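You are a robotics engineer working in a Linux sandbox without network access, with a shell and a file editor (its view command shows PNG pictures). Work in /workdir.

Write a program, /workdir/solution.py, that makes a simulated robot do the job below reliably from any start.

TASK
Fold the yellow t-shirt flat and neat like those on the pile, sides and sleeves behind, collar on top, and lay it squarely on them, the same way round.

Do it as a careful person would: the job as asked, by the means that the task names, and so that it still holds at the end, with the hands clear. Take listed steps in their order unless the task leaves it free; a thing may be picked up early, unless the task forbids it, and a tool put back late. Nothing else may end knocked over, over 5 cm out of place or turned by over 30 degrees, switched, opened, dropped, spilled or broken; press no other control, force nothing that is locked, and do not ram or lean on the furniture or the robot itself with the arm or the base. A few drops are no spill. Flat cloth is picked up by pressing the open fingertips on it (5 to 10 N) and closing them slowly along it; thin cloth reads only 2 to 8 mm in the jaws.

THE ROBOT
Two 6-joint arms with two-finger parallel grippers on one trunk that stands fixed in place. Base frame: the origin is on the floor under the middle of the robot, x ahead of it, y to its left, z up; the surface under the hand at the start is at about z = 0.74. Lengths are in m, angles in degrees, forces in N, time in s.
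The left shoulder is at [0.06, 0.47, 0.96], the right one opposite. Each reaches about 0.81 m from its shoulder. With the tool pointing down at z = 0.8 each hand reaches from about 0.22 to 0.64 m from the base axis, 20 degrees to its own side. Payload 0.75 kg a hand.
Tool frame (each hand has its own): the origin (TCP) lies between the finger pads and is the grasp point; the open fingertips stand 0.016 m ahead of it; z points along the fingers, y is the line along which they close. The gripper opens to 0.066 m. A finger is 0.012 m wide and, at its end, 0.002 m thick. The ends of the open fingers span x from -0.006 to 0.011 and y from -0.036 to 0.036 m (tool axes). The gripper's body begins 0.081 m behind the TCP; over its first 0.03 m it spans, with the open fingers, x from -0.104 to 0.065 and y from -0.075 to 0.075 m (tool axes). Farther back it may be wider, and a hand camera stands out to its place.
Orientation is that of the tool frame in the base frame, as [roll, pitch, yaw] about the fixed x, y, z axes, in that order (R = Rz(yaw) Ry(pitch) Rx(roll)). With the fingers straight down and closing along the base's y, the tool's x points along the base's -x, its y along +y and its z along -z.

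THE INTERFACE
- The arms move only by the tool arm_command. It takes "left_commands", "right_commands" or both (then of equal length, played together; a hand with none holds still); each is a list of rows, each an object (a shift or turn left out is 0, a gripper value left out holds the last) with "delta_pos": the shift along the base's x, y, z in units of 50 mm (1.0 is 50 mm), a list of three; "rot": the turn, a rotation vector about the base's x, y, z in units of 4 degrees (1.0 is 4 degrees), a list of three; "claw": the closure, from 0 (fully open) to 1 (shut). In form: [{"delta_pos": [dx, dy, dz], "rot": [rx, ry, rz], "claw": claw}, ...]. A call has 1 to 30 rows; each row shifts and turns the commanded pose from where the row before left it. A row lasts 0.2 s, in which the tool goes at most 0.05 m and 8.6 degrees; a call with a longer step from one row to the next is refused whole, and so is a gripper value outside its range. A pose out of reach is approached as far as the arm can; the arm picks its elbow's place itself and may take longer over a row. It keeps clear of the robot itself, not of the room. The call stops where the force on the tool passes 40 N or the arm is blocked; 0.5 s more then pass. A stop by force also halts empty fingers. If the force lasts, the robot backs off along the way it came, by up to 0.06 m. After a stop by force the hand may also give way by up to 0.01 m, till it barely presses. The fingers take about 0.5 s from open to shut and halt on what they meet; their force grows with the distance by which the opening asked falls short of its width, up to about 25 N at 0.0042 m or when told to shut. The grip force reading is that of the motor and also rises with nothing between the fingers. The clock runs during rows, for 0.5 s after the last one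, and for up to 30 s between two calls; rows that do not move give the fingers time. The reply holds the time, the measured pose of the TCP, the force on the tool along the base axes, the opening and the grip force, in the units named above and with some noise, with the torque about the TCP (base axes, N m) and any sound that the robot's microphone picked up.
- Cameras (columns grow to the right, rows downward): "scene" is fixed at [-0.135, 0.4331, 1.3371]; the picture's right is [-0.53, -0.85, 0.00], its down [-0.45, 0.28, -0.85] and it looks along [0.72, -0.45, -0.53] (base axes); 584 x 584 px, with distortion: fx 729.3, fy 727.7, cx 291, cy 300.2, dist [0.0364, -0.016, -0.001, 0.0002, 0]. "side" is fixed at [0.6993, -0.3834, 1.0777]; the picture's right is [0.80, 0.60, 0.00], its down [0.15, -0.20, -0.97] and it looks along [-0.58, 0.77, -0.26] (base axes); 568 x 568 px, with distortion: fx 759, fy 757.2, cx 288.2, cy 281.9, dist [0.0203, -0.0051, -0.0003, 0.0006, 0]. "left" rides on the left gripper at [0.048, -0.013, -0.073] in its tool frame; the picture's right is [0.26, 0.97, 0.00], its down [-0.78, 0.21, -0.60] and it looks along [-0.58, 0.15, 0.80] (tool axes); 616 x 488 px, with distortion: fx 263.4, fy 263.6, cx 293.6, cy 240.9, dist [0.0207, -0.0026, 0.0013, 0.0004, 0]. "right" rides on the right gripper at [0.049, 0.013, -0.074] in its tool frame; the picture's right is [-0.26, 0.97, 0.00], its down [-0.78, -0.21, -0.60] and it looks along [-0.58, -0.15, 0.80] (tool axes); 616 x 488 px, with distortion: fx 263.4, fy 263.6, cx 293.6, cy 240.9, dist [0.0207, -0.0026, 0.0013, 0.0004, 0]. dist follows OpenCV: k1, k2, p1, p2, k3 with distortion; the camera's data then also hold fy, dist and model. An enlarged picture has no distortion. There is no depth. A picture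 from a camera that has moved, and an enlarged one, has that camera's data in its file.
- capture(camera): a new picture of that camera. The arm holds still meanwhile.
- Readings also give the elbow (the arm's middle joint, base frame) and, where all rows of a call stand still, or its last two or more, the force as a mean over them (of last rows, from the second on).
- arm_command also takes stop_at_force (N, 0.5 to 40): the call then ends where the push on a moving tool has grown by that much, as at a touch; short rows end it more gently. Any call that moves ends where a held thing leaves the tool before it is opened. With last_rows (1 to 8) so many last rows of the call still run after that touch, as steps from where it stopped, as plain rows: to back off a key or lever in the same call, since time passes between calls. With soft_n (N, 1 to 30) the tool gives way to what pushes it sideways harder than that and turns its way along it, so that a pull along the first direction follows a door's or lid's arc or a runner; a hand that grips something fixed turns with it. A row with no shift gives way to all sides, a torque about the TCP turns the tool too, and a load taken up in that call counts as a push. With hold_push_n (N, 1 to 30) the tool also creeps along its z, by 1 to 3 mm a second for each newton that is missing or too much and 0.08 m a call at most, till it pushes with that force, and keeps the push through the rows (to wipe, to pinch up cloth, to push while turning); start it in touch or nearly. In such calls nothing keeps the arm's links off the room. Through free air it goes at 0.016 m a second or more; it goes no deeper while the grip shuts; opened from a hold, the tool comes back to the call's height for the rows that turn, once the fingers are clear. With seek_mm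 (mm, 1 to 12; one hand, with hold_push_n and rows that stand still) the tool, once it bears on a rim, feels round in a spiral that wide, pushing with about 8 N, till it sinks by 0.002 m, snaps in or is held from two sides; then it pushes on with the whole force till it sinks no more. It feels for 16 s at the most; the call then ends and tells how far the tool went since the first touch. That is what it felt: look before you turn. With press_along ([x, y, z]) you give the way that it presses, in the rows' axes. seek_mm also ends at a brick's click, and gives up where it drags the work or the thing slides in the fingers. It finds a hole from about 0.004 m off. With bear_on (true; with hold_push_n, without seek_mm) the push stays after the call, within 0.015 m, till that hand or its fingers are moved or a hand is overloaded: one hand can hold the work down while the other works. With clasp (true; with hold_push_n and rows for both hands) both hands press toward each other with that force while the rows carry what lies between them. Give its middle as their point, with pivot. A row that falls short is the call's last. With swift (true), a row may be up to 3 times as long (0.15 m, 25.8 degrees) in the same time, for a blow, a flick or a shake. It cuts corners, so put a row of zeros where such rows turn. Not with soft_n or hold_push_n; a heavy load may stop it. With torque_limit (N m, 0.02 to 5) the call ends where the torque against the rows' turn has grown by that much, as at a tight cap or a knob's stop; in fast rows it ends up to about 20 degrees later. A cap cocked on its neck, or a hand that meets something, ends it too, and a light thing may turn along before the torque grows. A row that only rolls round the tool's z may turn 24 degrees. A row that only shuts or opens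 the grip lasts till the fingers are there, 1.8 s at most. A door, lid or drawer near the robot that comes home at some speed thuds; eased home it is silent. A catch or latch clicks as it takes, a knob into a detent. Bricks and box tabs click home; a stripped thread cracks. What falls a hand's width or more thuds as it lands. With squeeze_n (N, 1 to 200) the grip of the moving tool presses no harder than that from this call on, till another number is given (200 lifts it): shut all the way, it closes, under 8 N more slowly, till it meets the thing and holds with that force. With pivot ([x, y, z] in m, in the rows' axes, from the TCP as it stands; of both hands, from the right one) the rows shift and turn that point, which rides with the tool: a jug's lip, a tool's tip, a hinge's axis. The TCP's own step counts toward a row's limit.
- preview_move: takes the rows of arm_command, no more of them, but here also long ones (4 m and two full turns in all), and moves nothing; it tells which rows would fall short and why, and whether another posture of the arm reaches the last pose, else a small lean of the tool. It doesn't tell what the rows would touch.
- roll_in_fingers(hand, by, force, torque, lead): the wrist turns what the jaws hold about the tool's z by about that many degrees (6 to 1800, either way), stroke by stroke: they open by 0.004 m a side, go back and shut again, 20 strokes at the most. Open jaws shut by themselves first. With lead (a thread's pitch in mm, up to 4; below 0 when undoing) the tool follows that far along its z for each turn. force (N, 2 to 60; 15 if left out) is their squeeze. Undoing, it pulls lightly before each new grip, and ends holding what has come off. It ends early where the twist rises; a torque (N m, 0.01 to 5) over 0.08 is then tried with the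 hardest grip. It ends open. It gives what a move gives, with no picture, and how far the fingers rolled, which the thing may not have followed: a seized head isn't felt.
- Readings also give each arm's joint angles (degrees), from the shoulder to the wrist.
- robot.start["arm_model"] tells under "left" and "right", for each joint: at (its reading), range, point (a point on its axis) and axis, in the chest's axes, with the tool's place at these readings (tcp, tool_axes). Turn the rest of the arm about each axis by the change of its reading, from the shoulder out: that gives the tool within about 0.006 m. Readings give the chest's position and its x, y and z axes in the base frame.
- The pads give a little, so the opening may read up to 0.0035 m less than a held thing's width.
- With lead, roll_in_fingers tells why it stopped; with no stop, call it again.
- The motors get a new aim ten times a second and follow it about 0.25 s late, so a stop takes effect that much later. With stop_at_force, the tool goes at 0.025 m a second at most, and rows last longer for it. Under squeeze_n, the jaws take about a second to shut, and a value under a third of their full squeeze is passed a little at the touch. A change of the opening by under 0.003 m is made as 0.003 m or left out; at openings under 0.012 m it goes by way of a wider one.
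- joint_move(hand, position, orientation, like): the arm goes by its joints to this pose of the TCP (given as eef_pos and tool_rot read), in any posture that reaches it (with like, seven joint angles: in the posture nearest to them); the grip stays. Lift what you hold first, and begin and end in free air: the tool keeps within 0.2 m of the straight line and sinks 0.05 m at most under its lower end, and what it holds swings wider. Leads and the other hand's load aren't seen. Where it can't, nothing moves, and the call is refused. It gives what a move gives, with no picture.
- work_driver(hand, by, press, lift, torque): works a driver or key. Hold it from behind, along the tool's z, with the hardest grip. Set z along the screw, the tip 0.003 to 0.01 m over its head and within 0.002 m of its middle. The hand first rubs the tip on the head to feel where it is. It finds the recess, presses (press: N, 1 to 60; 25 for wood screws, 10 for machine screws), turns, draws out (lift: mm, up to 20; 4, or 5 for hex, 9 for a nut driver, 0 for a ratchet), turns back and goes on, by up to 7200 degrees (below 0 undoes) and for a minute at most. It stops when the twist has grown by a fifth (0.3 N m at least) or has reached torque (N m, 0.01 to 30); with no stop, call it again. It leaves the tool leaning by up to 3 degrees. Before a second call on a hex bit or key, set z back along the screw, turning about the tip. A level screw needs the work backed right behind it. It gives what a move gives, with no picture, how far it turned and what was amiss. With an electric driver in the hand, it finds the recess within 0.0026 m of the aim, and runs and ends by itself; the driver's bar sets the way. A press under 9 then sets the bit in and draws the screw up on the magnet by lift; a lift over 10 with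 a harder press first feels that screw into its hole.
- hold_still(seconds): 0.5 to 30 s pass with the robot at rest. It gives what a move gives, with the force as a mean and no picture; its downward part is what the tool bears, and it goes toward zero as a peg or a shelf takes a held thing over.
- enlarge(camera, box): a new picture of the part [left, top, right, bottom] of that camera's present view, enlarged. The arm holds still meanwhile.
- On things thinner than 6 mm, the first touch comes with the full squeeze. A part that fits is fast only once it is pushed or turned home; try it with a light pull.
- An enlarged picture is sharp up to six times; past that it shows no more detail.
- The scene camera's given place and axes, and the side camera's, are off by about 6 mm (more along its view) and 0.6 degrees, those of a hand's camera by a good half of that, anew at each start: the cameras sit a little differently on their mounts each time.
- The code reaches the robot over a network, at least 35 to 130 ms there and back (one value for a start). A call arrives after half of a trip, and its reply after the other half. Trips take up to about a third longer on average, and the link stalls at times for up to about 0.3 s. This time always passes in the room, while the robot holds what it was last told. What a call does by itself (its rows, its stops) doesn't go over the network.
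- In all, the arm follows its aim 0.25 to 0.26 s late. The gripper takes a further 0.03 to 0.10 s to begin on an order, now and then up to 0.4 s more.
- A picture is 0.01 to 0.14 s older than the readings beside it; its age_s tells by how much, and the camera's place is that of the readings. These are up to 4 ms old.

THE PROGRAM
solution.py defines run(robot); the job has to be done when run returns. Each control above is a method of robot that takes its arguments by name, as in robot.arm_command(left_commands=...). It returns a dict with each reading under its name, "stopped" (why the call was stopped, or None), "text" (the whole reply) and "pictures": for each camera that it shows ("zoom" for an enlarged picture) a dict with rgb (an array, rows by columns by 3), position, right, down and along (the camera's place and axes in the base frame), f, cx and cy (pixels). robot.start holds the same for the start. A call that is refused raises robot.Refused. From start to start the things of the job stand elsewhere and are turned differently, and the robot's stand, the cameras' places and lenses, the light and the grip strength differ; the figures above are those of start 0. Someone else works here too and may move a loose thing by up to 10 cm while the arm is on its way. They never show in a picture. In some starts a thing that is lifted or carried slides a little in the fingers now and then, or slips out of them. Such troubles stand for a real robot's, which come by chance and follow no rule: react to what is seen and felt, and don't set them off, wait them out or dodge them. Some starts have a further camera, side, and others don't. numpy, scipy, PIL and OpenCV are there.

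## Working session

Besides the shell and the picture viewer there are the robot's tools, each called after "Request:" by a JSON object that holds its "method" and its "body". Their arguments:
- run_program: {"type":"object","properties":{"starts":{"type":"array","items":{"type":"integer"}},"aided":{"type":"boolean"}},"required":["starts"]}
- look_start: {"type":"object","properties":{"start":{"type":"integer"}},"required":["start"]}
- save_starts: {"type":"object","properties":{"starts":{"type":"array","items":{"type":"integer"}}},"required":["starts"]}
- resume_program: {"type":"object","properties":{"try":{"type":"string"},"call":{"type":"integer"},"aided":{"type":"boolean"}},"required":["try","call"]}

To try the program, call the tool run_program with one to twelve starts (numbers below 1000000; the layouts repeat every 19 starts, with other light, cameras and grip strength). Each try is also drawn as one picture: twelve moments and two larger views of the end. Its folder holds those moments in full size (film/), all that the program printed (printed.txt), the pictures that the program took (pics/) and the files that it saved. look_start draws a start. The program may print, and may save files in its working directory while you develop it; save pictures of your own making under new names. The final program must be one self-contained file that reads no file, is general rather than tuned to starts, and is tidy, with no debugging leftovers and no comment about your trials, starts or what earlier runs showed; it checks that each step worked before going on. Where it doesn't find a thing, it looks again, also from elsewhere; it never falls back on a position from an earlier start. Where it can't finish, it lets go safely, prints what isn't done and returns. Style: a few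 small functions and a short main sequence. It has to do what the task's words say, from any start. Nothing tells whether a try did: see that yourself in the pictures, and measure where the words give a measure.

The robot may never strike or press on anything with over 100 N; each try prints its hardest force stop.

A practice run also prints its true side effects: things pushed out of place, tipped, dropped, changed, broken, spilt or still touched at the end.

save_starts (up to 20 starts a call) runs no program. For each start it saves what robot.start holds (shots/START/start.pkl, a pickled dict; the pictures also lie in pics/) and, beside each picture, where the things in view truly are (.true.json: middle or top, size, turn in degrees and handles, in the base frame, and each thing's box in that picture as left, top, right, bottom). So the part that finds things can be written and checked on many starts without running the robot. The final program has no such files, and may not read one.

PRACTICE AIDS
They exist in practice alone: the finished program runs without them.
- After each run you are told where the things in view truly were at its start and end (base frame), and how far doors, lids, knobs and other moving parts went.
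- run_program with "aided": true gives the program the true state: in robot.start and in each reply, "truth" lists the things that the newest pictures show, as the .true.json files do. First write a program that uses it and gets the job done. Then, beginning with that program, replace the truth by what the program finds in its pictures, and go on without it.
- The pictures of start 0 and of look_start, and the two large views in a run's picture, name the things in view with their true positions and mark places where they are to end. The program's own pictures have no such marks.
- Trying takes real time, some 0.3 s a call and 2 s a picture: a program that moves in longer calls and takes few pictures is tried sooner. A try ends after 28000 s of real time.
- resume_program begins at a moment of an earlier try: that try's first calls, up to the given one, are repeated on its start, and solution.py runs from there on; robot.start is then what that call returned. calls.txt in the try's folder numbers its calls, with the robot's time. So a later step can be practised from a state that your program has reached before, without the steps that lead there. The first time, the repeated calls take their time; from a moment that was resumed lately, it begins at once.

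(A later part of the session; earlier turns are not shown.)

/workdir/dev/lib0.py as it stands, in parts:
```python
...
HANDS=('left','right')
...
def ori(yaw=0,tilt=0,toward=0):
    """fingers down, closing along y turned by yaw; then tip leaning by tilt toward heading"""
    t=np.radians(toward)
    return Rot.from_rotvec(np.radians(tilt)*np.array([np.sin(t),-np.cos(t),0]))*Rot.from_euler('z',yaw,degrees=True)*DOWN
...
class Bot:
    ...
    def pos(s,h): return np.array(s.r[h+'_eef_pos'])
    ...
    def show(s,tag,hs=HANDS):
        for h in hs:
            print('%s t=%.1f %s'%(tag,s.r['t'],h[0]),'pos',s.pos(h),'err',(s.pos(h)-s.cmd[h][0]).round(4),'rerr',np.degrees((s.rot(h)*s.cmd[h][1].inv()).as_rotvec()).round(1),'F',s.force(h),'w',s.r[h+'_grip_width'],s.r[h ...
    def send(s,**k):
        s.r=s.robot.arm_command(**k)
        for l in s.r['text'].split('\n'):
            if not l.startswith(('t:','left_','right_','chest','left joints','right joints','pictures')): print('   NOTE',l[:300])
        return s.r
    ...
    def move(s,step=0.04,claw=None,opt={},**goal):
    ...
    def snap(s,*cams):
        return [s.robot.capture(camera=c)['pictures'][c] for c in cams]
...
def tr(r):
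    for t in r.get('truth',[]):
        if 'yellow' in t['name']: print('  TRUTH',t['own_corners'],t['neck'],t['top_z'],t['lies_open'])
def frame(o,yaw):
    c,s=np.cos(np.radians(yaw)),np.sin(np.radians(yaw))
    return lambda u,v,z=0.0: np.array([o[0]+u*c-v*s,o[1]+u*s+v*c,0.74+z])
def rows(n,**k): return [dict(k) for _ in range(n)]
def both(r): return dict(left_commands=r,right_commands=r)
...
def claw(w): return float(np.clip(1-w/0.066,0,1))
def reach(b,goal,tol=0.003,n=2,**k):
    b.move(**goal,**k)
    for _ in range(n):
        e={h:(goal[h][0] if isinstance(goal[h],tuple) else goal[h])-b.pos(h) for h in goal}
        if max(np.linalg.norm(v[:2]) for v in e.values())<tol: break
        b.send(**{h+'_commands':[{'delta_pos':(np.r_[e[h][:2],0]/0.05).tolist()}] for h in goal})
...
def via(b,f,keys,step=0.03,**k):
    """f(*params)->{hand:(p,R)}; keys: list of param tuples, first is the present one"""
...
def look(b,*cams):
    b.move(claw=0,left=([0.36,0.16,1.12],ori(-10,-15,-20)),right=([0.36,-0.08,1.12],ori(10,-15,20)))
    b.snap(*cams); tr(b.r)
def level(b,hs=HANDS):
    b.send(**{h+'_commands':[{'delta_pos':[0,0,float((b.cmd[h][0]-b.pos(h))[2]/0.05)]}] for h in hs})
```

View /workdir/pics/m.png

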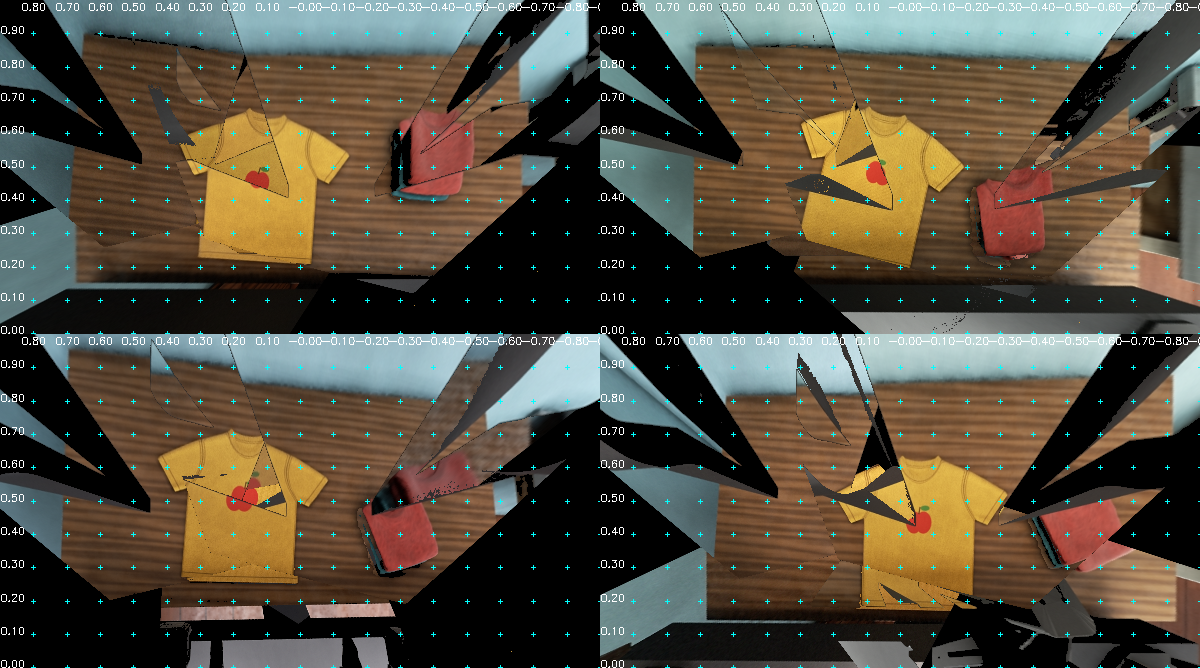

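```bash
cd /workdir; ls -la . dev runs; cat dev/lib0.py
```

```text
.:
total 36
drwxr-xr-x  7 agent agent 4096 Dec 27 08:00 .
drwxr-xr-x 22 root  root  4096 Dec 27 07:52 ..
drwxr-xr-x  2 agent agent 4096 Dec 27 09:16 dev
drwxr-xr-x  2 agent agent 4096 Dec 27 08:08 pics
drwxr-xr-x 13 agent agent 4096 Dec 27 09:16 runs
drwxr-xr-x 21 agent agent 4096 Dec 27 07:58 shots
-rw-r--r--  1 agent agent 6988 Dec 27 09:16 solution.py
drwxr-xr-x  3 agent agent 4096 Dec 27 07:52 start0

dev:
total 60
drwxr-xr-x 2 agent agent 4096 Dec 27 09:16 .
drwxr-xr-x 7 agent agent 4096 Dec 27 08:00 ..
-rw-r--r-- 1 agent agent 1121 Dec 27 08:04 e1.py
-rw-r--r-- 1 agent agent 1682 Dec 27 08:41 e2.py
-rw-r--r-- 1 agent agent 1186 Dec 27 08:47 e3.py
-rw-r--r-- 1 agent agent 1093 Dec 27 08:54 e3b.py
-rw-r--r-- 1 agent agent 1422 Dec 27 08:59 e4.py
-rw-r--r-- 1 agent agent 1539 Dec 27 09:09 e5.py
-rw-r--r-- 1 agent agent 1351 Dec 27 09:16 e6.py
-rw-r--r-- 1 agent agent 1244 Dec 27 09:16 ik.py
-rw-r--r-- 1 agent agent 5637 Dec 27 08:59 lib0.py
-rw-r--r-- 1 agent agent 1290 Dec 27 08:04 mont.py
-rw-r--r-- 1 agent agent  451 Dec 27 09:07 orth.py
-rw-r--r-- 1 agent agent 1481 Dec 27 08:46 vis.py

runs:
total 52
drwxr-xr-x 13 agent agent 4096 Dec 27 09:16 .
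drwxr-xr-x  7 agent agent 4096 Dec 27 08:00 ..
drwxr-xr-x  3 agent agent 4096 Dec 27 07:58 002_start1
drwxr-xr-x  4 agent agent 4096 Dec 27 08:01 003_start9
drwxr-xr-x  4 agent agent 4096 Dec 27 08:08 004_start7
drwxr-xr-x  4 agent agent 4096 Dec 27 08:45 005_start14
drwxr-xr-x  4 agent agent 4096 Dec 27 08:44 005_start7
drwxr-xr-x  4 agent agent 4096 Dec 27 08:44 005_start9
drwxr-xr-x  4 agent agent 4096 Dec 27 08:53 006_start7
drwxr-xr-x  4 agent agent 4096 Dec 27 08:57 007_start7
drwxr-xr-x  4 agent agent 4096 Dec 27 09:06 008_start7
drwxr-xr-x  4 agent agent 4096 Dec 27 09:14 009_start7
drwxr-xr-x  4 agent agent 4096 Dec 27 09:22 010_start7
import numpy as np, cv2, time, pickle
from scipy.spatial.transform import Rotation as Rot, Slerp
np.set_printoptions(precision=4, suppress=True, linewidth=160)
HANDS=('left','right')
SH={'left':np.array([0.06,0.47,0.96]),'right':np.array([0.06,-0.47,0.96])}
DOWN=Rot.from_matrix([[-1,0,0],[0,1,0],[0,0,-1]])
def ori(yaw=0,tilt=0,toward=0):
    """fingers down, closing along y turned by yaw; then tip leaning by tilt toward heading"""
    t=np.radians(toward)
    return Rot.from_rotvec(np.radians(tilt)*np.array([np.sin(t),-np.cos(t),0]))*Rot.from_euler('z',yaw,degrees=True)*DOWN
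def lean(h,p,R,most=0.58):
    """lean the tool away from the shoulder until the wrist is within reach"""
    d=np.asarray(p)-SH[h]; d=d/np.linalg.norm(d)
    for _ in range(70):
        z=R.apply([0,0,1])
        if np.linalg.norm(p-0.2*z-SH[h])<=most: break
        ax=np.cross(z,d); R=Rot.from_rotvec(ax/np.linalg.norm(ax)*np.radians(0.7))*R
    return R
class Bot:
    def __init__(s,robot):
        s.robot=robot; s.r=robot.start; s.log=[]
        s.cmd={h:(s.pos(h),s.rot(h)) for h in HANDS}
    def pos(s,h): return np.array(s.r[h+'_eef_pos'])
    def rot(s,h): return Rot.from_euler('xyz',s.r[h+'_tool_rot'],degrees=True)
    def force(s,h): return np.array(s.r[h+'_wrist_force'])
    def show(s,tag,hs=HANDS):
        for h in hs:
            print('%s t=%.1f %s'%(tag,s.r['t'],h[0]),'pos',s.pos(h),'err',(s.pos(h)-s.cmd[h][0]).round(4),'rerr',np.degrees((s.rot(h)*s.cmd[h][1].inv()).as_rotvec()).round(1),'F',s.force(h),'w',s.r[h+'_grip_width'],s.r[h+'_finger_force'],s.r['stopped'] or '')
    def send(s,**k):
        s.r=s.robot.arm_command(**k)
        for l in s.r['text'].split('\n'):
            if not l.startswith(('t:','left_','right_','chest','left joints','right joints','pictures')): print('   NOTE',l[:300])
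        return s.r
    def path(s,paths,claw=None,**k):
        n=len(next(iter(paths.values())))
        rows={h:[] for h in paths}
        for h,P in paths.items():
            p,R=s.cmd[h]
            for q,Q in P:
                Q=lean(h,q,Q)
                row={'delta_pos':((q-p)/0.05).tolist(),'rot':(np.degrees((Q*R.inv()).as_rotvec())/4).tolist()}
                if claw is not None: row['claw']=claw
                rows[h].append(row); p,R=np.array(q),Q
            s.cmd[h]=(p,R)
        for i in range(0,n,30):
            s.send(**{h+'_commands':rows[h][i:i+30] for h in rows},**k)
            if s.r['stopped']: print('STOP',s.r['stopped']); break
    def move(s,step=0.04,claw=None,opt={},**goal):
        n=1;G={}
        for h,g in goal.items():
            q,Q=g if isinstance(g,tuple) else (g,s.cmd[h][1])
            Q=lean(h,np.array(q,float),Q); G[h]=(np.array(q,float),Q)
            n=max(n,int(np.ceil(np.linalg.norm(G[h][0]-s.cmd[h][0])/step)),int(np.ceil(np.degrees((Q*s.cmd[h][1].inv()).magnitude())/7)))
        P={}
        for h,(q,Q) in G.items():
            p,R=s.cmd[h]; w=(Q*R.inv()).as_rotvec()
            P[h]=[(p+(q-p)*i/n,Rot.from_rotvec(w*i/n)*R) for i in range(1,n+1)]
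        s.path(P,claw,**opt)
    def snap(s,*cams):
        return [s.robot.capture(camera=c)['pictures'][c] for c in cams]
def shirt_truth(r):
    s=[t for t in r['truth'] if 'yellow' in t['name']][0]
    oc=np.array(s['own_corners']); hem=(oc[0]+oc[1])/2; d=np.array(s['neck'])-hem; d[2]=0; d/=np.linalg.norm(d)
    n=np.array([-d[1],d[0],0])
    return (lambda u,v,z=0.0: np.r_[(hem+u*d+v*n)[:2],0.74+z]), np.degrees(np.arctan2(d[1],d[0]))
def tr(r):
    for t in r.get('truth',[]):
        if 'yellow' in t['name']: print('  TRUTH',t['own_corners'],t['neck'],t['top_z'],t['lies_open'])
def frame(o,yaw):
    c,s=np.cos(np.radians(yaw)),np.sin(np.radians(yaw))
    return lambda u,v,z=0.0: np.array([o[0]+u*c-v*s,o[1]+u*s+v*c,0.74+z])
def rows(n,**k): return [dict(k) for _ in range(n)]
def both(r): return dict(left_commands=r,right_commands=r)
def resync(b):
    for h in HANDS: b.cmd[h]=(np.r_[b.cmd[h][0][:2],b.pos(h)[2]],b.cmd[h][1])
def claw(w): return float(np.clip(1-w/0.066,0,1))
def reach(b,goal,tol=0.003,n=2,**k):
    b.move(**goal,**k)
    for _ in range(n):
        e={h:(goal[h][0] if isinstance(goal[h],tuple) else goal[h])-b.pos(h) for h in goal}
        if max(np.linalg.norm(v[:2]) for v in e.values())<tol: break
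        b.send(**{h+'_commands':[{'delta_pos':(np.r_[e[h][:2],0]/0.05).tolist()}] for h in goal})
def pinch(b,goal,w=0.045,push=6):
    b.move(claw=claw(w),**{h:(p+[0,0,0.06],R) for h,(p,R) in goal.items()})
    reach(b,{h:(p+[0,0,0.022],R) for h,(p,R) in goal.items()}); b.show('over',goal)
    b.send(**{h+'_commands':rows(7) for h in goal},hold_push_n=push); b.show('push',goal)
    b.send(**{h+'_commands':[{'claw':c} for c in np.linspace(claw(w),1,5)[1:]] for h in goal},hold_push_n=push); b.show('pinch',goal)
    for h in goal: b.cmd[h]=(np.r_[b.cmd[h][0][:2],b.pos(h)[2]],b.cmd[h][1])
def via(b,f,keys,step=0.03,**k):
    """f(*params)->{hand:(p,R)}; keys: list of param tuples, first is the present one"""
    P={}
    for k0,k1 in zip(keys,keys[1:]):
        k0,k1=np.array(k0,float),np.array(k1,float); A,B=f(*k0),f(*k1)
        n=max(1,*[int(np.ceil(max(np.linalg.norm(A[h][0]-B[h][0])/step,np.degrees((A[h][1]*B[h][1].inv()).magnitude())/5))) for h in A])
        for i in range(1,n+1):
            for h,g in f(*(k0+(k1-k0)*i/n)).items(): P.setdefault(h,[]).append(g)
    b.path(P,**k)
def look(b,*cams):
    b.move(claw=0,left=([0.36,0.16,1.12],ori(-10,-15,-20)),right=([0.36,-0.08,1.12],ori(10,-15,20)))
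    b.snap(*cams); tr(b.r)
def level(b,hs=HANDS):
    b.send(**{h+'_commands':[{'delta_pos':[0,0,float((b.cmd[h][0]-b.pos(h))[2]/0.05)]}] for h in hs})
```

```bash
cd /workdir/dev; for f in e2.py e3.py e4.py e5.py e6.py; do echo "=== $f"; cat $f; done; echo; cat vis.py; cat mont.py; cat orth.py; cat ik.py
```

```text
=== e2.py
def run(robot):
    t0=time.time()
    b=Bot(robot); P,yaw=shirt_truth(robot.start)
    V={-13:1,-4:2,-1:3,0:3}.get(round(yaw),3)
    hl,hr,goal,pinch={1:((0.31,0.17),(0.05,-0.05),35,0),2:((0.34,0.22),(0.04,-0.13),35,1),3:((0.33,0.21),(0.06,-0.12),90,0)}[V]
    print('variant',V)
    c0=P(0.22,0)[:2]; c1=np.array([0.47,0.07])
    def F(s):
        y=yaw+(goal-yaw)*s; c=c0+(c1-c0)*s
        return frame(c-0.22*np.array([np.cos(np.radians(y)),np.sin(np.radians(y))]),y),y
    def O(h,p,y):
        d=p[:2]-SH[h][:2]
        return ori(y+(-30 if h=='left' else 0))
    H={'left':hl,'right':hr}
    b.move(**{h:(P(*H[h],0.08),O(h,P(*H[h]),yaw)) for h in HANDS}); b.show('above')
    b.move(**{h:P(*H[h],0.025) for h in HANDS})
    b.send(**both(rows(7)),hold_push_n=6 if pinch else 3); b.show('push'); resync(b)
    z=0.018; opt=dict(hold_push_n=3)
    if pinch:
        b.send(**both([{'claw':c} for c in np.linspace(0.2,1,5)]),hold_push_n=6); b.show('pinch'); resync(b); z=0.035; opt={}
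    n=int(abs(goal-yaw)/4)+1
    z0={h:b.cmd[h][0][2]-0.74 for h in HANDS}
    b.path({h:[(F(s)[0](*H[h],z if pinch else z0[h]),O(h,F(s)[0](*H[h]),F(s)[1])) for s in np.linspace(0,1,n+1)[1:]] for h in HANDS},**opt); b.show('dragged')
    b.snap('scene'); tr(b.r)
    print('want',[F(1)[0](*q).round(3).tolist() for q in [(0,0.166),(0,-0.166),(0.346,-0.252),(0.346,0.252),(0.435,0)]])
    if pinch: b.send(**both(rows(2,claw=0.3)))
    resync(b)
    b.move(claw=0,**{h:b.cmd[h][0]+[0,0,0.05] for h in HANDS})
    b.move(left=([0.42,0.22,1.15],ori(-20,10,-40)),right=([0.42,-0.12,1.15],ori(20,10,40))); b.show('look')
    b.snap('scene','left','right'); tr(b.r)
    print('wall',time.time()-t0)
=== e3.py
def run(robot):
    t0=time.time()
    b=Bot(robot); P,yaw=shirt_truth(robot.start); tr(robot.start)
    U={'left':0.405,'right':0.025}
    pinch(b,{h:(P(U[h],0.095),ori(yaw)) for h in HANDS})
    b.snap('left','right')
    c=P(0.215,0.095)
    def f(x,y,h,psi,tilt,span=0.38):
        F=frame((x,y),psi)
        return {k:(F(s*span/2,0,h),ori(psi,tilt,psi-90)) for k,s in (('left',1),('right',-1))}
    via(b,f,[(c[0],c[1],0.02,yaw,0),(c[0]+0.05,c[1]-0.06,0.16,yaw+10,0),(0.37,0.05,0.32,70,0),(0.30,0.05,0.37,90,0)],step=0.04); b.show('hang')
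    b.snap('scene','side'); tr(b.r)
    via(b,f,[(0.30,0.05,0.37,90,0),(0.50,0.05,0.20,90,0)]); b.show('stroke1')
    b.snap('scene','side'); tr(b.r)
    via(b,f,[(0.50,0.05,0.20,90,0),(0.49,0.05,0.165,90,0),(0.40,0.05,0.085,90,15)]); b.show('stroke2a')
    b.snap('scene','side'); tr(b.r)
    via(b,f,[(0.40,0.05,0.085,90,15),(0.315,0.05,0.025,90,35)],step=0.02); b.show('stroke2')
    b.snap('scene','side'); tr(b.r)
    b.send(**both(rows(2,claw=claw(0.022))))
    via(b,f,[(0.315,0.05,0.025,90,35),(0.285,0.05,0.06,90,30),(0.29,0.05,0.14,90,10)]); b.show('free')
    look(b,'scene','side','left','right')
    print('wall',time.time()-t0)
=== e4.py
def run(robot):
    t0=time.time()
    b=Bot(robot); P,yaw=frame((0.282,-0.0485),32.9),32.9
    c=P(0.215,0.095)
    def f(x,y,h,psi,tilt,span=0.385):
        F=frame((x,y),psi)
        return {k:(F(s*span/2,0,h),ori(psi,tilt,psi-90)) for k,s in (('left',1),('right',-1))}
    via(b,f,[(c[0],c[1],0.02,yaw,0),(c[0]+0.02,c[1]-0.07,0.16,yaw+20,0),(0.37,0.05,0.32,75,0),(0.30,0.05,0.37,90,0),(0.44,0.05,0.24,90,0)],step=0.04); b.show('hang')
    level(b)
    via(b,f,[(0.44,0.05,0.24,90,0),(0.475,0.05,0.205,90,0)]); b.show('stroke1');tr(b.r)
    via(b,f,[(0.475,0.05,0.205,90,0),(0.465,0.05,0.175,90,0),(0.38,0.05,0.09,90,10),(0.32,0.05,0.04,90,15),(0.29,0.05,0.026,90,15)],step=0.025); b.show('stroke2')
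    b.snap('scene'); tr(b.r)
    b.send(**both(rows(1,claw=claw(0.025))))
    via(b,f,[(0.29,0.05,0.026,90,15),(0.28,0.05,0.06,90,15),(0.29,0.05,0.14,90,0)]); b.show('free')
    look(b,'scene','side','left','right')
    print('MARK',b.r['t'])
    C=np.array([0.38,0.05,0.74])
    b.move(left=([0.40,0.33,0.95],ori(-90,0)))
    pinch(b,{'right':(C+[0,0.0,0.003],ori(0))},w=0.066,push=7)
    b.snap('left','side')
    b.move(right=C+[0,-0.03,0.13],step=0.02); b.snap('left','side'); tr(b.r)
    b.move(right=C+[0,-0.06,0.28],step=0.02); b.snap('left','side','scene'); tr(b.r)
    b.move(right=C+[0,-0.04,0.25],step=0.02); b.move(right=(C+[0,-0.2,0.1]),step=0.02);  b.snap('side','scene')
    print('wall',time.time()-t0)
=== e5.py
def run(robot):
    t0=time.time()
    b=Bot(robot)
    def f(x,y,h,psi,tilt,span=0.146):
        F=frame((x,y),psi); T=Rot.from_rotvec(np.radians(tilt)*np.array([np.sin(np.radians(psi)),-np.cos(np.radians(psi)),0]))
        return {'left':(F(0,-span/2,h),T*ori(psi-90)),'right':(F(0,span/2,h),T*ori(psi-90,20,psi-90))}
    g=f(0.374,0.043,0.006,90,0)
    b.move(left=(g['left'][0]+[0,0.1,0.12],g['left'][1]),right=(g['right'][0]+[0,-0.1,0.12],g['right'][1]))
    w=0.055
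    b.move(claw=claw(w),**{h:(p+[0,0,0.06],R) for h,(p,R) in g.items()})
    reach(b,{h:(p+[0,0,0.026],R) for h,(p,R) in g.items()}); b.show('over')
    b.send(**both(rows(7)),hold_push_n=7); b.show('push')
    b.send(**both(rows(1,claw=1)),hold_push_n=7); b.show('pinch'); resync(b)
    b.snap('side','scene')
    via(b,f,[(0.374,0.043,0.02,90,0),(0.35,0.04,0.14,90,0)]); b.show('lift'); b.snap('side'); tr(b.r)
    via(b,f,[(0.35,0.04,0.14,90,0),(0.32,0.02,0.26,100,0),(0.24,0.0,0.27,180,0)]); b.show('hang'); b.snap('side','scene'); tr(b.r)
    via(b,f,[(0.24,0.0,0.27,180,0),(0.37,0.0,0.13,180,0)]); b.show('half'); b.snap('side','scene'); tr(b.r)
    via(b,f,[(0.37,0.0,0.13,180,0),(0.44,0.0,0.06,180,10),(0.47,0.0,0.04,180,15)]); b.show('down'); b.snap('side','scene'); tr(b.r)
    b.send(**both(rows(1,claw=claw(0.035))))
    via(b,f,[(0.47,0.0,0.04,180,15),(0.48,0.0,0.12,180,0)]); b.show('free')
    b.move(left=b.cmd['left'][0]+[0,0.12,0.05],right=b.cmd['right'][0]+[0,-0.08,0.05])
    look(b,'scene','side','left','right')
    print('wall',time.time()-t0)
=== e6.py
def run(robot):
    t0=time.time()
    b=Bot(robot)
    def f(x,y,h,psi,tilt): return {'right':(np.array([x,y,0.74+h]),ori(psi,tilt,psi+90))}
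    b.move(left=([0.36,0.12,0.98],ori(-90,0)),right=f(0.385,-0.10,0.10,0,20)['right'],claw=claw(0.05))
    reach(b,f(0.385,-0.098,0.036,0,20)); b.show('over',['right']); b.snap('right')
    b.send(right_commands=rows(7),hold_push_n=5); b.show('push',['right']); b.snap('right','side')
    b.send(right_commands=rows(1,claw=1),hold_push_n=5); b.show('pinch',['right']); resync(b); b.snap('right','side')
    p=b.pos('right'); b.cmd['right']=(p-[0,0,0.008],b.cmd['right'][1])
    via(b,f,[(p[0],p[1],0.02,0,20),(0.38,-0.13,0.07,0,30),(0.375,-0.19,0.11,0,38)],step=0.02); b.show('lift',['right']); b.snap('side','scene'); tr(b.r)
    via(b,f,[(0.375,-0.19,0.11,0,38),(0.37,-0.30,0.10,3,45)],step=0.02); b.show('mid',['right']); b.snap('side','scene'); tr(b.r)
    via(b,f,[(0.37,-0.30,0.10,3,45),(0.368,-0.39,0.085,5,45),(0.368,-0.41,0.075,5,45)],step=0.02); b.show('end',['right']); b.snap('side','scene'); tr(b.r)
    b.send(right_commands=rows(1,claw=claw(0.035)))
    via(b,f,[(0.368,-0.41,0.075,5,45),(0.37,-0.45,0.09,5,45),(0.37,-0.47,0.17,5,30)],step=0.02)
    b.move(claw=0,right=([0.33,-0.33,1.08],ori(10,-15,0)))
    b.snap('side','scene','right'); print(b.r['truth'])
    print('wall',time.time()-t0)

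import numpy as np, cv2, json, pickle
def load(png):
    p={k:(np.array(v) if isinstance(v,list) else v) for k,v in json.load(open(png[:-4]+'.json')).items()}
    p['rgb']=cv2.imread(png)[:,:,::-1].copy(); return p
def project(p,X):
    d=np.asarray(X,float)-p['position']
    z=d@p['along']; z=np.where(z>1e-3,z,np.nan); x=d@p['right']/z; y=d@p['down']/z
    k1,k2,p1,p2,k3=p.get('dist',np.zeros(5)); r=np.minimum(x*x+y*y,4)
    g=1+k1*r+k2*r*r+k3*r**3
    return np.stack([p['f']*(x*g+2*p1*x*y+p2*(r+2*x*x))+p['cx'],p.get('fy',p['f'])*(y*g+p1*(r+2*y*y)+2*p2*x*y)+p['cy']],-1)
def ortho(p,o,yaw,ur,vr,res=0.001,z=0.742):
    u=np.arange(ur[1],ur[0],-res); v=np.arange(vr[1],vr[0],-res)
    U,V=np.meshgrid(u,v,indexing='ij'); c,s=np.cos(np.radians(yaw)),np.sin(np.radians(yaw))
    X=np.stack([o[0]+U*c-V*s,o[1]+U*s+V*c,U*0+z],-1)
    m=np.nan_to_num(project(p,X),nan=-9).astype(np.float32)
    return cv2.remap(p['rgb'],m[...,0],m[...,1],cv2.INTER_LINEAR)
def grid(im,ur,vr,res=0.001,step=0.05):
    im=im.copy()
    for u in np.arange(np.ceil(ur[0]/step)*step,ur[1],step):
        r=int(round((ur[1]-u)/res)); cv2.putText(im,'%.2f'%u,(0,r),0,0.35,(255,255,255),1)
        for v in np.arange(np.ceil(vr[0]/step)*step,vr[1],step):
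            c=int(round((vr[1]-v)/res)); cv2.drawMarker(im,(c,r),(0,255,255),0,5,1)
    for v in np.arange(np.ceil(vr[0]/step)*step,vr[1],step):
        cv2.putText(im,'%.2f'%v,(int(round((vr[1]-v)/res))-12,10),0,0.35,(255,255,255),1)
    return im
import sys,glob,cv2,numpy as np,os
# usage: mont.py run [cols] [size] [filter,...] [from] [to]
run=sorted(glob.glob('/workdir/runs/*'+sys.argv[1]+'*'))[-1] if sys.argv[1]!='last' else sorted(glob.glob('/workdir/runs/*'),key=lambda p:int(os.path.basename(p).split('_')[0]))[-1]
cols=int(sys.argv[2]) if len(sys.argv)>2 else 4
size=int(sys.argv[3]) if len(sys.argv)>3 else 400
flt=sys.argv[4].split(',') if len(sys.argv)>4 else ['']
a=int(sys.argv[5]) if len(sys.argv)>5 else 1
z=int(sys.argv[6]) if len(sys.argv)>6 else 99999
if flt[0].startswith('@'): fs=sorted(glob.glob(run+'/'+flt[0][1:]+'*.*g'))[a-1:z]
else: fs=[f for f in sorted(glob.glob(run+'/pics/*.png')) if any(k in os.path.basename(f) for k in flt) and a<=int(os.path.basename(f).split('_')[0])<=z]
ims=[]
for f in fs:
    im=cv2.imread(f); s=size/max(im.shape[:2]); im=cv2.resize(im,None,fx=s,fy=s,interpolation=cv2.INTER_AREA)
    cv2.putText(im,os.path.basename(f)[:-4],(3,14),0,0.5,(0,255,0),1); ims.append(im)
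H=max(i.shape[0] for i in ims); W=max(i.shape[1] for i in ims)
ims=[np.pad(i,((0,H-i.shape[0]),(0,W-i.shape[1]),(0,0))) for i in ims]
while len(ims)%cols: ims.append(ims[0]*0)
M=np.vstack([np.hstack(ims[i:i+cols]) for i in range(0,len(ims),cols)])
cv2.imwrite('/workdir/pics/m.png',M); print(run,len(fs),M.shape)
# usage: orth.py run x y yaw half z names...
import sys,glob,os
from vis import *
run=sorted(glob.glob('/workdir/runs/'+sys.argv[1]+'*'))[-1]
x,y,yaw,hu,hv,z=map(float,sys.argv[2:8]); res=float(os.environ.get('RES',0.001)); out=[]
for n in sys.argv[8:]:
    p=load(glob.glob(run+'/pics/'+n+'*.png')[0]); ur,vr=(-hu,hu),(-hv,hv)
    out.append(grid(ortho(p,(x,y),yaw,ur,vr,res,z),ur,vr,res))
cv2.imwrite('/workdir/pics/m.png',np.hstack(out)[:,:,::-1])
import pickle, numpy as np
from lib0 import *
M=pickle.load(open('/workdir/shots/0/start.pkl','rb'))['arm_model']
J=[0,1,3,4,5,6]
def fk(h,q):
    m=M[h]; R=Rot.identity(); t=np.zeros(3); ax=[];pt=[]
    for j,qq in zip(J,q):
        a=R.apply(m['axis'][j]); p=R.apply(m['point'][j])+t; ax.append(a); pt.append(p)
        r=Rot.from_rotvec(a/np.linalg.norm(a)*np.radians(qq-m['at'][j])); R=r*R; t=r.apply(t-p)+p
    return R.apply(m['tcp'])+t+[0,0,0.96], R*Rot.from_matrix(np.array(m['tool_axes']).T), np.array(ax), np.array(pt)+[0,0,0.96]
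def ik(h,p,R,q=None):
    q=np.array([M[h]['at'][j] for j in J] if q is None else q,float)
    for _ in range(200):
        P,Q,ax,pt=fk(h,q); e=np.r_[p-P,0.2*(R*Q.inv()).as_rotvec()]
        if np.linalg.norm(e)<2e-4: break
        Jm=np.vstack([np.cross(ax,P-pt).T,0.2*ax.T]); d=np.degrees(np.linalg.solve(Jm.T@Jm+1e-5*np.eye(6),Jm.T@e))
        q+=d*min(1,8/np.abs(d).max())
    return q,np.linalg.norm(e)
if __name__=='__main__':
    q=None
    for p,t in [((0.38,-0.1,0.76),20),((0.38,-0.12,0.82),35),((0.37,-0.2,0.83),45),((0.37,-0.3,0.83),45),((0.36,-0.42,0.81),45),((0.23,-0.65,0.81),45),((0.5,-0.61,0.81),45)]:
        q,e=ik('right',np.array(p),ori(0,t,90),q); print(p,t,q.round(0),round(e,4))
```

View /workdir/start0/pics/000_scene.png

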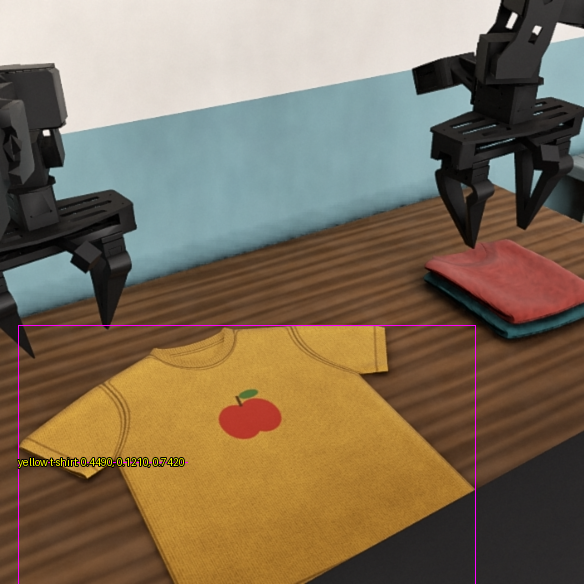

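```bash
cd /workdir; ls runs/010_start7 runs/010_start7/film; cat runs/010_start7/printed.txt | tail -30; cat shots/7/pics/*scene*.true.json; cat runs/005_start7/calls.txt | cut -c1-200
```

```text
runs/010_start7:
calls.txt
film
film.png
pics
printed.txt
solution.py

runs/010_start7/film:
00_43s.png
01_50s.png
02_59s.png
03_65s.png
04_71s.png
05_78s.png
06_82s.png
07_84s.png
08_86s.png
09_92s.png
10_92s.png
11_92s.png
over t=75.8 r pos [ 0.3834 -0.0977  0.7811] err [-0.0016  0.0003  0.0051] rerr [ 0.1 -0.5 -0.1] F [-0.1  0.6  2.4] w 0.0499 0.0 
push t=77.9 r pos [ 0.3813 -0.097   0.7661] err [-0.0037  0.001  -0.0099] rerr [-0.2  0.1 -0.7] F [ -7.7 -10.6  13.3] w 0.0504 1.7 
pinch t=79.2 r pos [ 0.3813 -0.093   0.7649] err [-0.0037  0.005  -0.0111] rerr [ 0.2 -0.  -0.4] F [-3.  -2.5  4.5] w 0.0061 33.1 
lift t=81.6 r pos [ 0.3762 -0.1894  0.8517] err [0.0012 0.0006 0.0017] rerr [-0.2  0.6 -0.3] F [ 4.9  3.  -4.1] w 0.0059 32.6 
  TRUTH [[0.327, -0.208, 0.808], [0.29, -0.085, 0.744], [0.333, -0.158, 0.788], [0.3, -0.14, 0.775]] [0.279, -0.138, 0.766] 0.868 0.23
mid t=83.7 r pos [ 0.3734 -0.2989  0.8508] err [0.0034 0.0011 0.0108] rerr [ 0.5 -0.3 -0.6] F [0.6 0.5 0.6] w 0.0059 32.4 
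  TRUTH [[0.324, -0.313, 0.805], [0.282, -0.186, 0.744], [0.328, -0.253, 0.799], [0.293, -0.238, 0.786]] [0.27, -0.239, 0.779] 0.866 0.24
end t=85.9 r pos [ 0.3667 -0.4061  0.8268] err [-0.0013  0.0039  0.0118] rerr [ 0.6  0.4 -0.8] F [-3.4  1.4  0.9] w 0.0059 32.9 
  TRUTH [[0.325, -0.402, 0.783], [0.263, -0.238, 0.783], [0.322, -0.344, 0.797], [0.291, -0.327, 0.792]] [0.261, -0.327, 0.786] 0.842 0.27
[{'name': 'yellow t-shirt', 'centre': [0.364, -0.315, 0.796], 'corners': [[0.298, -0.443, 0.795], [0.469, -0.381, 0.801], [0.43, -0.206, 0.799], [0.268, -0.217, 0.801]], 'top_z': 0.832, 'own_corners': [[0.325, -0.402, 0.783], [0.263, -0.238, 0.782], [0.321, -0.344, 0.792], [0.289, -0.325, 0.789]], 'lies_open': 0.28, 'neck': [0.26, -0.326, 0.785]}, {'name': 'folded red t-shirt', 'centre': [0.358, -0.323, 0.771], 'size': [0.189, 0.229, 0.021], 'yaw': -85.0, 'tilt': 0, 'foot_top_z': [0.761, 0.782]}, {'name': 'folded teal t-shirt', 'centre': [0.358, -0.315, 0.75], 'size': [0.189, 0.229, 0.021], 'yaw': -88.0, 'tilt': 0, 'foot_top_z': [0.738, 0.762]}]
wall 176.9084599018097
{"time_s": 0.0, "things": [{"name": "yellow t-shirt", "centre": [0.467, 0.076, 0.742], "corners": [[0.524, -0.196, 0.743], [0.634, 0.297, 0.743], [0.277, 0.289, 0.742], [0.205, -0.036, 0.742]], "top_z": 0.748, "own_corners": [[0.277, 0.289, 0.742], [0.205, -0.036, 0.742], [0.524, -0.196, 0.743], [0.634, 0.297, 0.743]], "lies_open": 1.0, "neck": [0.665, 0.031, 0.742], "box": [125, 259, 421, 517]}, {"name": "folded red t-shirt", "centre": [0.358, -0.32, 0.771], "size": [0.189, 0.229, 0.021], "yaw": -85.0, "tilt": 0, "foot_top_z": [0.761, 0.782], "box": [421, 235, 577, 347]}, {"name": "folded teal t-shirt", "centre": [0.358, -0.315, 0.75], "size": [0.189, 0.229, 0.021], "yaw": -88.0, "tilt": 0, "foot_top_z": [0.738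, 0.762], "box": [420, 282, 575, 359]}]}1 2.2 s arm_command
2 3.2 s arm_command
3 5.2 s arm_command
4 8.3 s arm_command
5 8.4 s capture
6 9.4 s arm_command
7 11.9 s arm_command
8 12.0 s capture
9 12.1 s capture
10 12.2 s capture
```

```bash
cd /workdir/dev; cat >> lib0.py <<'EOF'
def own(r):
    s=[t for t in r['truth'] if 'yellow' in t['name']][0]
    return np.array(s['own_corners']),np.array(s['neck'])
def pinch1(b,goal,w=0.045,push=6,pics=()):
    b.move(claw=claw(w),**{h:(p+[0,0,0.06],R) for h,(p,R) in goal.items()})
    reach(b,{h:(p+[0,0,0.024],R) for h,(p,R) in goal.items()}); b.show('over',goal)
    b.send(**{h+'_commands':rows(7) for h in goal},hold_push_n=push); b.show('push',goal)
    b.snap(*pics)
    b.send(**{h+'_commands':[{'claw':1}] for h in goal},hold_push_n=push); b.show('pinch',goal)
    for h in goal: b.cmd[h]=(np.r_[b.cmd[h][0][:2],b.pos(h)[2]-0.006],b.cmd[h][1])
EOF
cat > e7.py <<'EOF'
def run(robot):
    t0=time.time()
    b=Bot(robot); P,yaw=frame((0.282,-0.0485),32.9),32.9
    c=P(0.215,0.095); psi=82; e=np.array([np.sin(np.radians(psi)),-np.cos(np.radians(psi))]); d=np.array([-e[1],e[0]])
    def f(x,y,h,psi,tilt,span=0.385):
        F=frame((x,y),psi)
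        return {k:(F(s*span/2,0,h),ori(psi,tilt,psi-90)) for k,s in (('left',1),('right',-1))}
    E=np.array([0.59,0.04])
    def K(s,h,t=0): return (*(E+s*e),h,psi,t)
    via(b,f,[(c[0],c[1],0.02,yaw,0),(c[0]+0.02,c[1]-0.07,0.16,yaw+20,0),(0.35,0.07,0.32,75,0),K(-0.36,0.38)],step=0.04); b.show('hang')
    level(b); b.snap('side'); tr(b.r)
    via(b,f,[K(-0.36,0.38),K(-0.31,0.335),K(-0.16,0.19)],step=0.03); b.show('half'); b.snap('side','scene'); tr(b.r)
    via(b,f,[K(-0.16,0.19),K(-0.03,0.055),K(0,0.028)],step=0.03); b.show('down'); b.snap('side','scene'); tr(b.r)
    b.send(**both(rows(1,claw=claw(0.025))))
    via(b,f,[K(0,0.028),K(0.005,0.06),K(-0.03,0.12)]); b.show('free')
    look(b,'scene','side','left','right'); print('MARK',b.r['t'])
    oc,neck=own(b.r)
    sh=(oc[1,:2]-E)@e; ss=(oc[2,:2]-E)@e; print('hem s',sh,'sleeve s',ss)
    line=-0.178
    A={'left':oc[2,:2]+0.012*e-0.012*d,'right':oc[1,:2]+0.004*e+0.02*d}
    r={h:line-(A[h]-E)@e for h in HANDS}; print(r)
    def g(th,lift=0):
        th=np.radians(th)
        return {h:(np.r_[A[h]+e*(r[h]-0.003)*(1-np.cos(th)),0.74+0.02+lift+0.8*r[h]*np.sin(th)+0.012*th/np.pi],ori(psi)) for h in HANDS}
    pinch1(b,{h:(np.r_[A[h],0.74],ori(psi)) for h in HANDS},w=0.04,pics=('left','right'))
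    via(b,g,[(a,) for a in range(0,91,15)],step=0.025); b.show('top'); b.snap('side','scene'); tr(b.r)
    via(b,g,[(a,) for a in range(90,181,15)],step=0.025); b.show('over'); b.snap('side','scene'); tr(b.r)
    b.send(**both(rows(1,claw=claw(0.025))))
    via(b,g,[(180,0),(180,0.09)]); b.show('free')
    look(b,'scene','side','left','right')
    print('wall',time.time()-t0)
EOF
cat lib0.py e7.py > ../solution.py; cat ../runs/006_start7/calls.txt | head -20
```

```text
1 2.2 s arm_command
2 3.2 s arm_command
3 5.2 s arm_command
4 8.3 s arm_command
5 8.4 s capture
6 9.4 s arm_command
7 11.9 s arm_command
8 12.0 s capture
9 12.1 s capture
10 12.2 s capture
11 15.1 s arm_command
12 15.9 s arm_command
13 16.7 s arm_command
14 18.7 s arm_command
15 25.9 s arm_command
16 26.0 s capture
17 26.2 s capture
18 28.0 s arm_command
19 28.1 s capture
20 28.3 s capture
```

Request:
{"method": "resume_program", "body": {"try": "006_start7", "call": 15, "aided": true}}

```text
start 7: the program ran to its end; ended at 73 s after 36 calls; force stops 0; side effects: none; picture: runs/011_start7/film.png
truly, at the start (base frame, m): yellow t-shirt middle [0.467, 0.076, 0.742], its own corners (two of the hem, then the upper outer ends) [[0.277, 0.289, 0.742], [0.205, -0.036, 0.742], [0.524, -0.196, 0.743], [0.634, 0.297, 0.743]], the middle of its top edge [0.665, 0.031, 0.742], 100% lying open; folded red t-shirt middle [0.358, -0.32, 0.771], turned -85.0 degrees; folded teal t-shirt middle [0.358, -0.315, 0.75], turned -88.0 degrees
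truly, at the end (base frame, m): yellow t-shirt middle [0.499, 0.057, 0.747], its own corners (two of the hem, then the upper outer ends) [[0.479, -0.164, 0.758], [0.407, -0.159, 0.758], [0.55, 0.135, 0.765], [0.455, 0.194, 0.745]], the middle of its top edge [0.532, 0.252, 0.742], 53% lying open; folded red t-shirt middle [0.358, -0.32, 0.771], turned -85.0 degrees; folded teal t-shirt middle [0.358, -0.315, 0.75], turned -88.0 degrees
 0.73
free t=38.7 l pos [0.5838 0.2382 0.8406] err [-0.0033  0.0034 -0.0194] rerr [ 1.2  2.3 -0.1] F [ 4.9 -1.9 -3. ] w 0.0253 0.1 
free t=38.7 r pos [ 0.5296 -0.1486  0.8476] err [-0.0039 -0.0021 -0.0124] rerr [-1.3  1.8 -0.2] F [ 6.6  4.1 -2.5] w 0.0254 0.1 
  TRUTH [[0.5, -0.161, 0.757], [0.347, -0.152, 0.742], [0.29, 0.192, 0.744], [0.468, 0.198, 0.748]] [0.545, 0.256, 0.742] 0.766 0.74
MARK 42.3
hem s -0.213913905319869 sleeve s -0.318234731968401
{'left': np.float64(0.12823473196840107), 'right': np.float64(0.03191390531986901)}
over t=47.8 l pos [0.2995 0.1804 0.7682] err [-0.0007  0.002   0.0042] rerr [ 0.5  0.3 -0.2] F [-0.6  0.   2.4] w 0.0398 0.2 
over t=47.8 r pos [ 0.3519 -0.134   0.7743] err [-0.0018 -0.0012  0.0103] rerr [-0.5  0.3 -0.5] F [-1.9 -3.7  1.5] w 0.0403 0.1 
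push t=49.8 l pos [0.3    0.179  0.7574] err [-0.0002  0.0006 -0.0066] rerr [0.2 0.1 0. ] F [-2.5  4.3 15.1] w 0.0394 0.1 
push t=49.8 r pos [ 0.3531 -0.1329  0.7586] err [-0.0006 -0.0001 -0.0054] rerr [-0.2 -0.1 -0.7] F [-3.1 -4.1 11. ] w 0.0402 0.0 
pinch t=55.7 l pos [0.3015 0.1787 0.7574] err [ 0.0013  0.0003 -0.0066] rerr [ 0.1 -0.1  0.1] F [0.1 1.4 8.6] w 0.0034 9.7 
pinch t=55.7 r pos [ 0.3556 -0.1332  0.7587] err [ 0.0019 -0.0004 -0.0053] rerr [-0.1 -0.4 -0.5] F [-1.  -1.4  6.8] w 0.0026 32.5 
top t=58.7 l pos [0.4197 0.1626 0.8683] err [-0.0045  0.0016 -0.0003] rerr [ 0.6  0.6 -0.2] F [-4.3  3.5  0.3] w 0.0032 10.5 
top t=58.7 r pos [ 0.3762 -0.14    0.7844] err [-0.0062 -0.0032 -0.0071] rerr [-1.4  1.1 -0.1] F [-1.  -1.3 -2.1] w 0.0024 32.8 
  TRUTH [[0.479, -0.164, 0.758], [0.374, -0.156, 0.772], [0.42, 0.174, 0.857], [0.455, 0.194, 0.747]] [0.532, 0.252, 0.742] 0.867 0.59
over t=61.9 l pos [0.5446 0.1439 0.7738] err [-0.0036  0.0003  0.0018] rerr [ 0.4  0.7 -0.4] F [ 0.7 -0.7  2.6] w 0.0034 10.5 
over t=61.9 r pos [ 0.4066 -0.1418  0.7732] err [-0.0044 -0.001   0.0012] rerr [-0.9  0.7 -0.1] F [-3.9 -2.7  1.6] w 0.0024 32.8 
  TRUTH [[0.479, -0.164, 0.758], [0.404, -0.158, 0.761], [0.545, 0.154, 0.762], [0.456, 0.194, 0.745]] [0.532, 0.252, 0.742] 0.774 0.52
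free t=69.0 l pos [0.5415 0.1459 0.8397] err [-0.0067  0.0023 -0.0223] rerr [ 1.6  2.3 -0.2] F [ 1.6 -0.8 -4.2] w 0.0253 0.1 
free t=69.0 r pos [ 0.4051 -0.1433  0.8482] err [-0.0059 -0.0025 -0.0138] rerr [-1.5  1.7 -0. ] F [ 0.3  0.8 -3.3] w 0.0254 0.1 
  TRUTH [[0.479, -0.164, 0.758], [0.407, -0.159, 0.758], [0.55, 0.135, 0.765], [0.455, 0.194, 0.745]] [0.532, 0.252, 0.742] 0.766 0.53
wall 266.66070890426636
```

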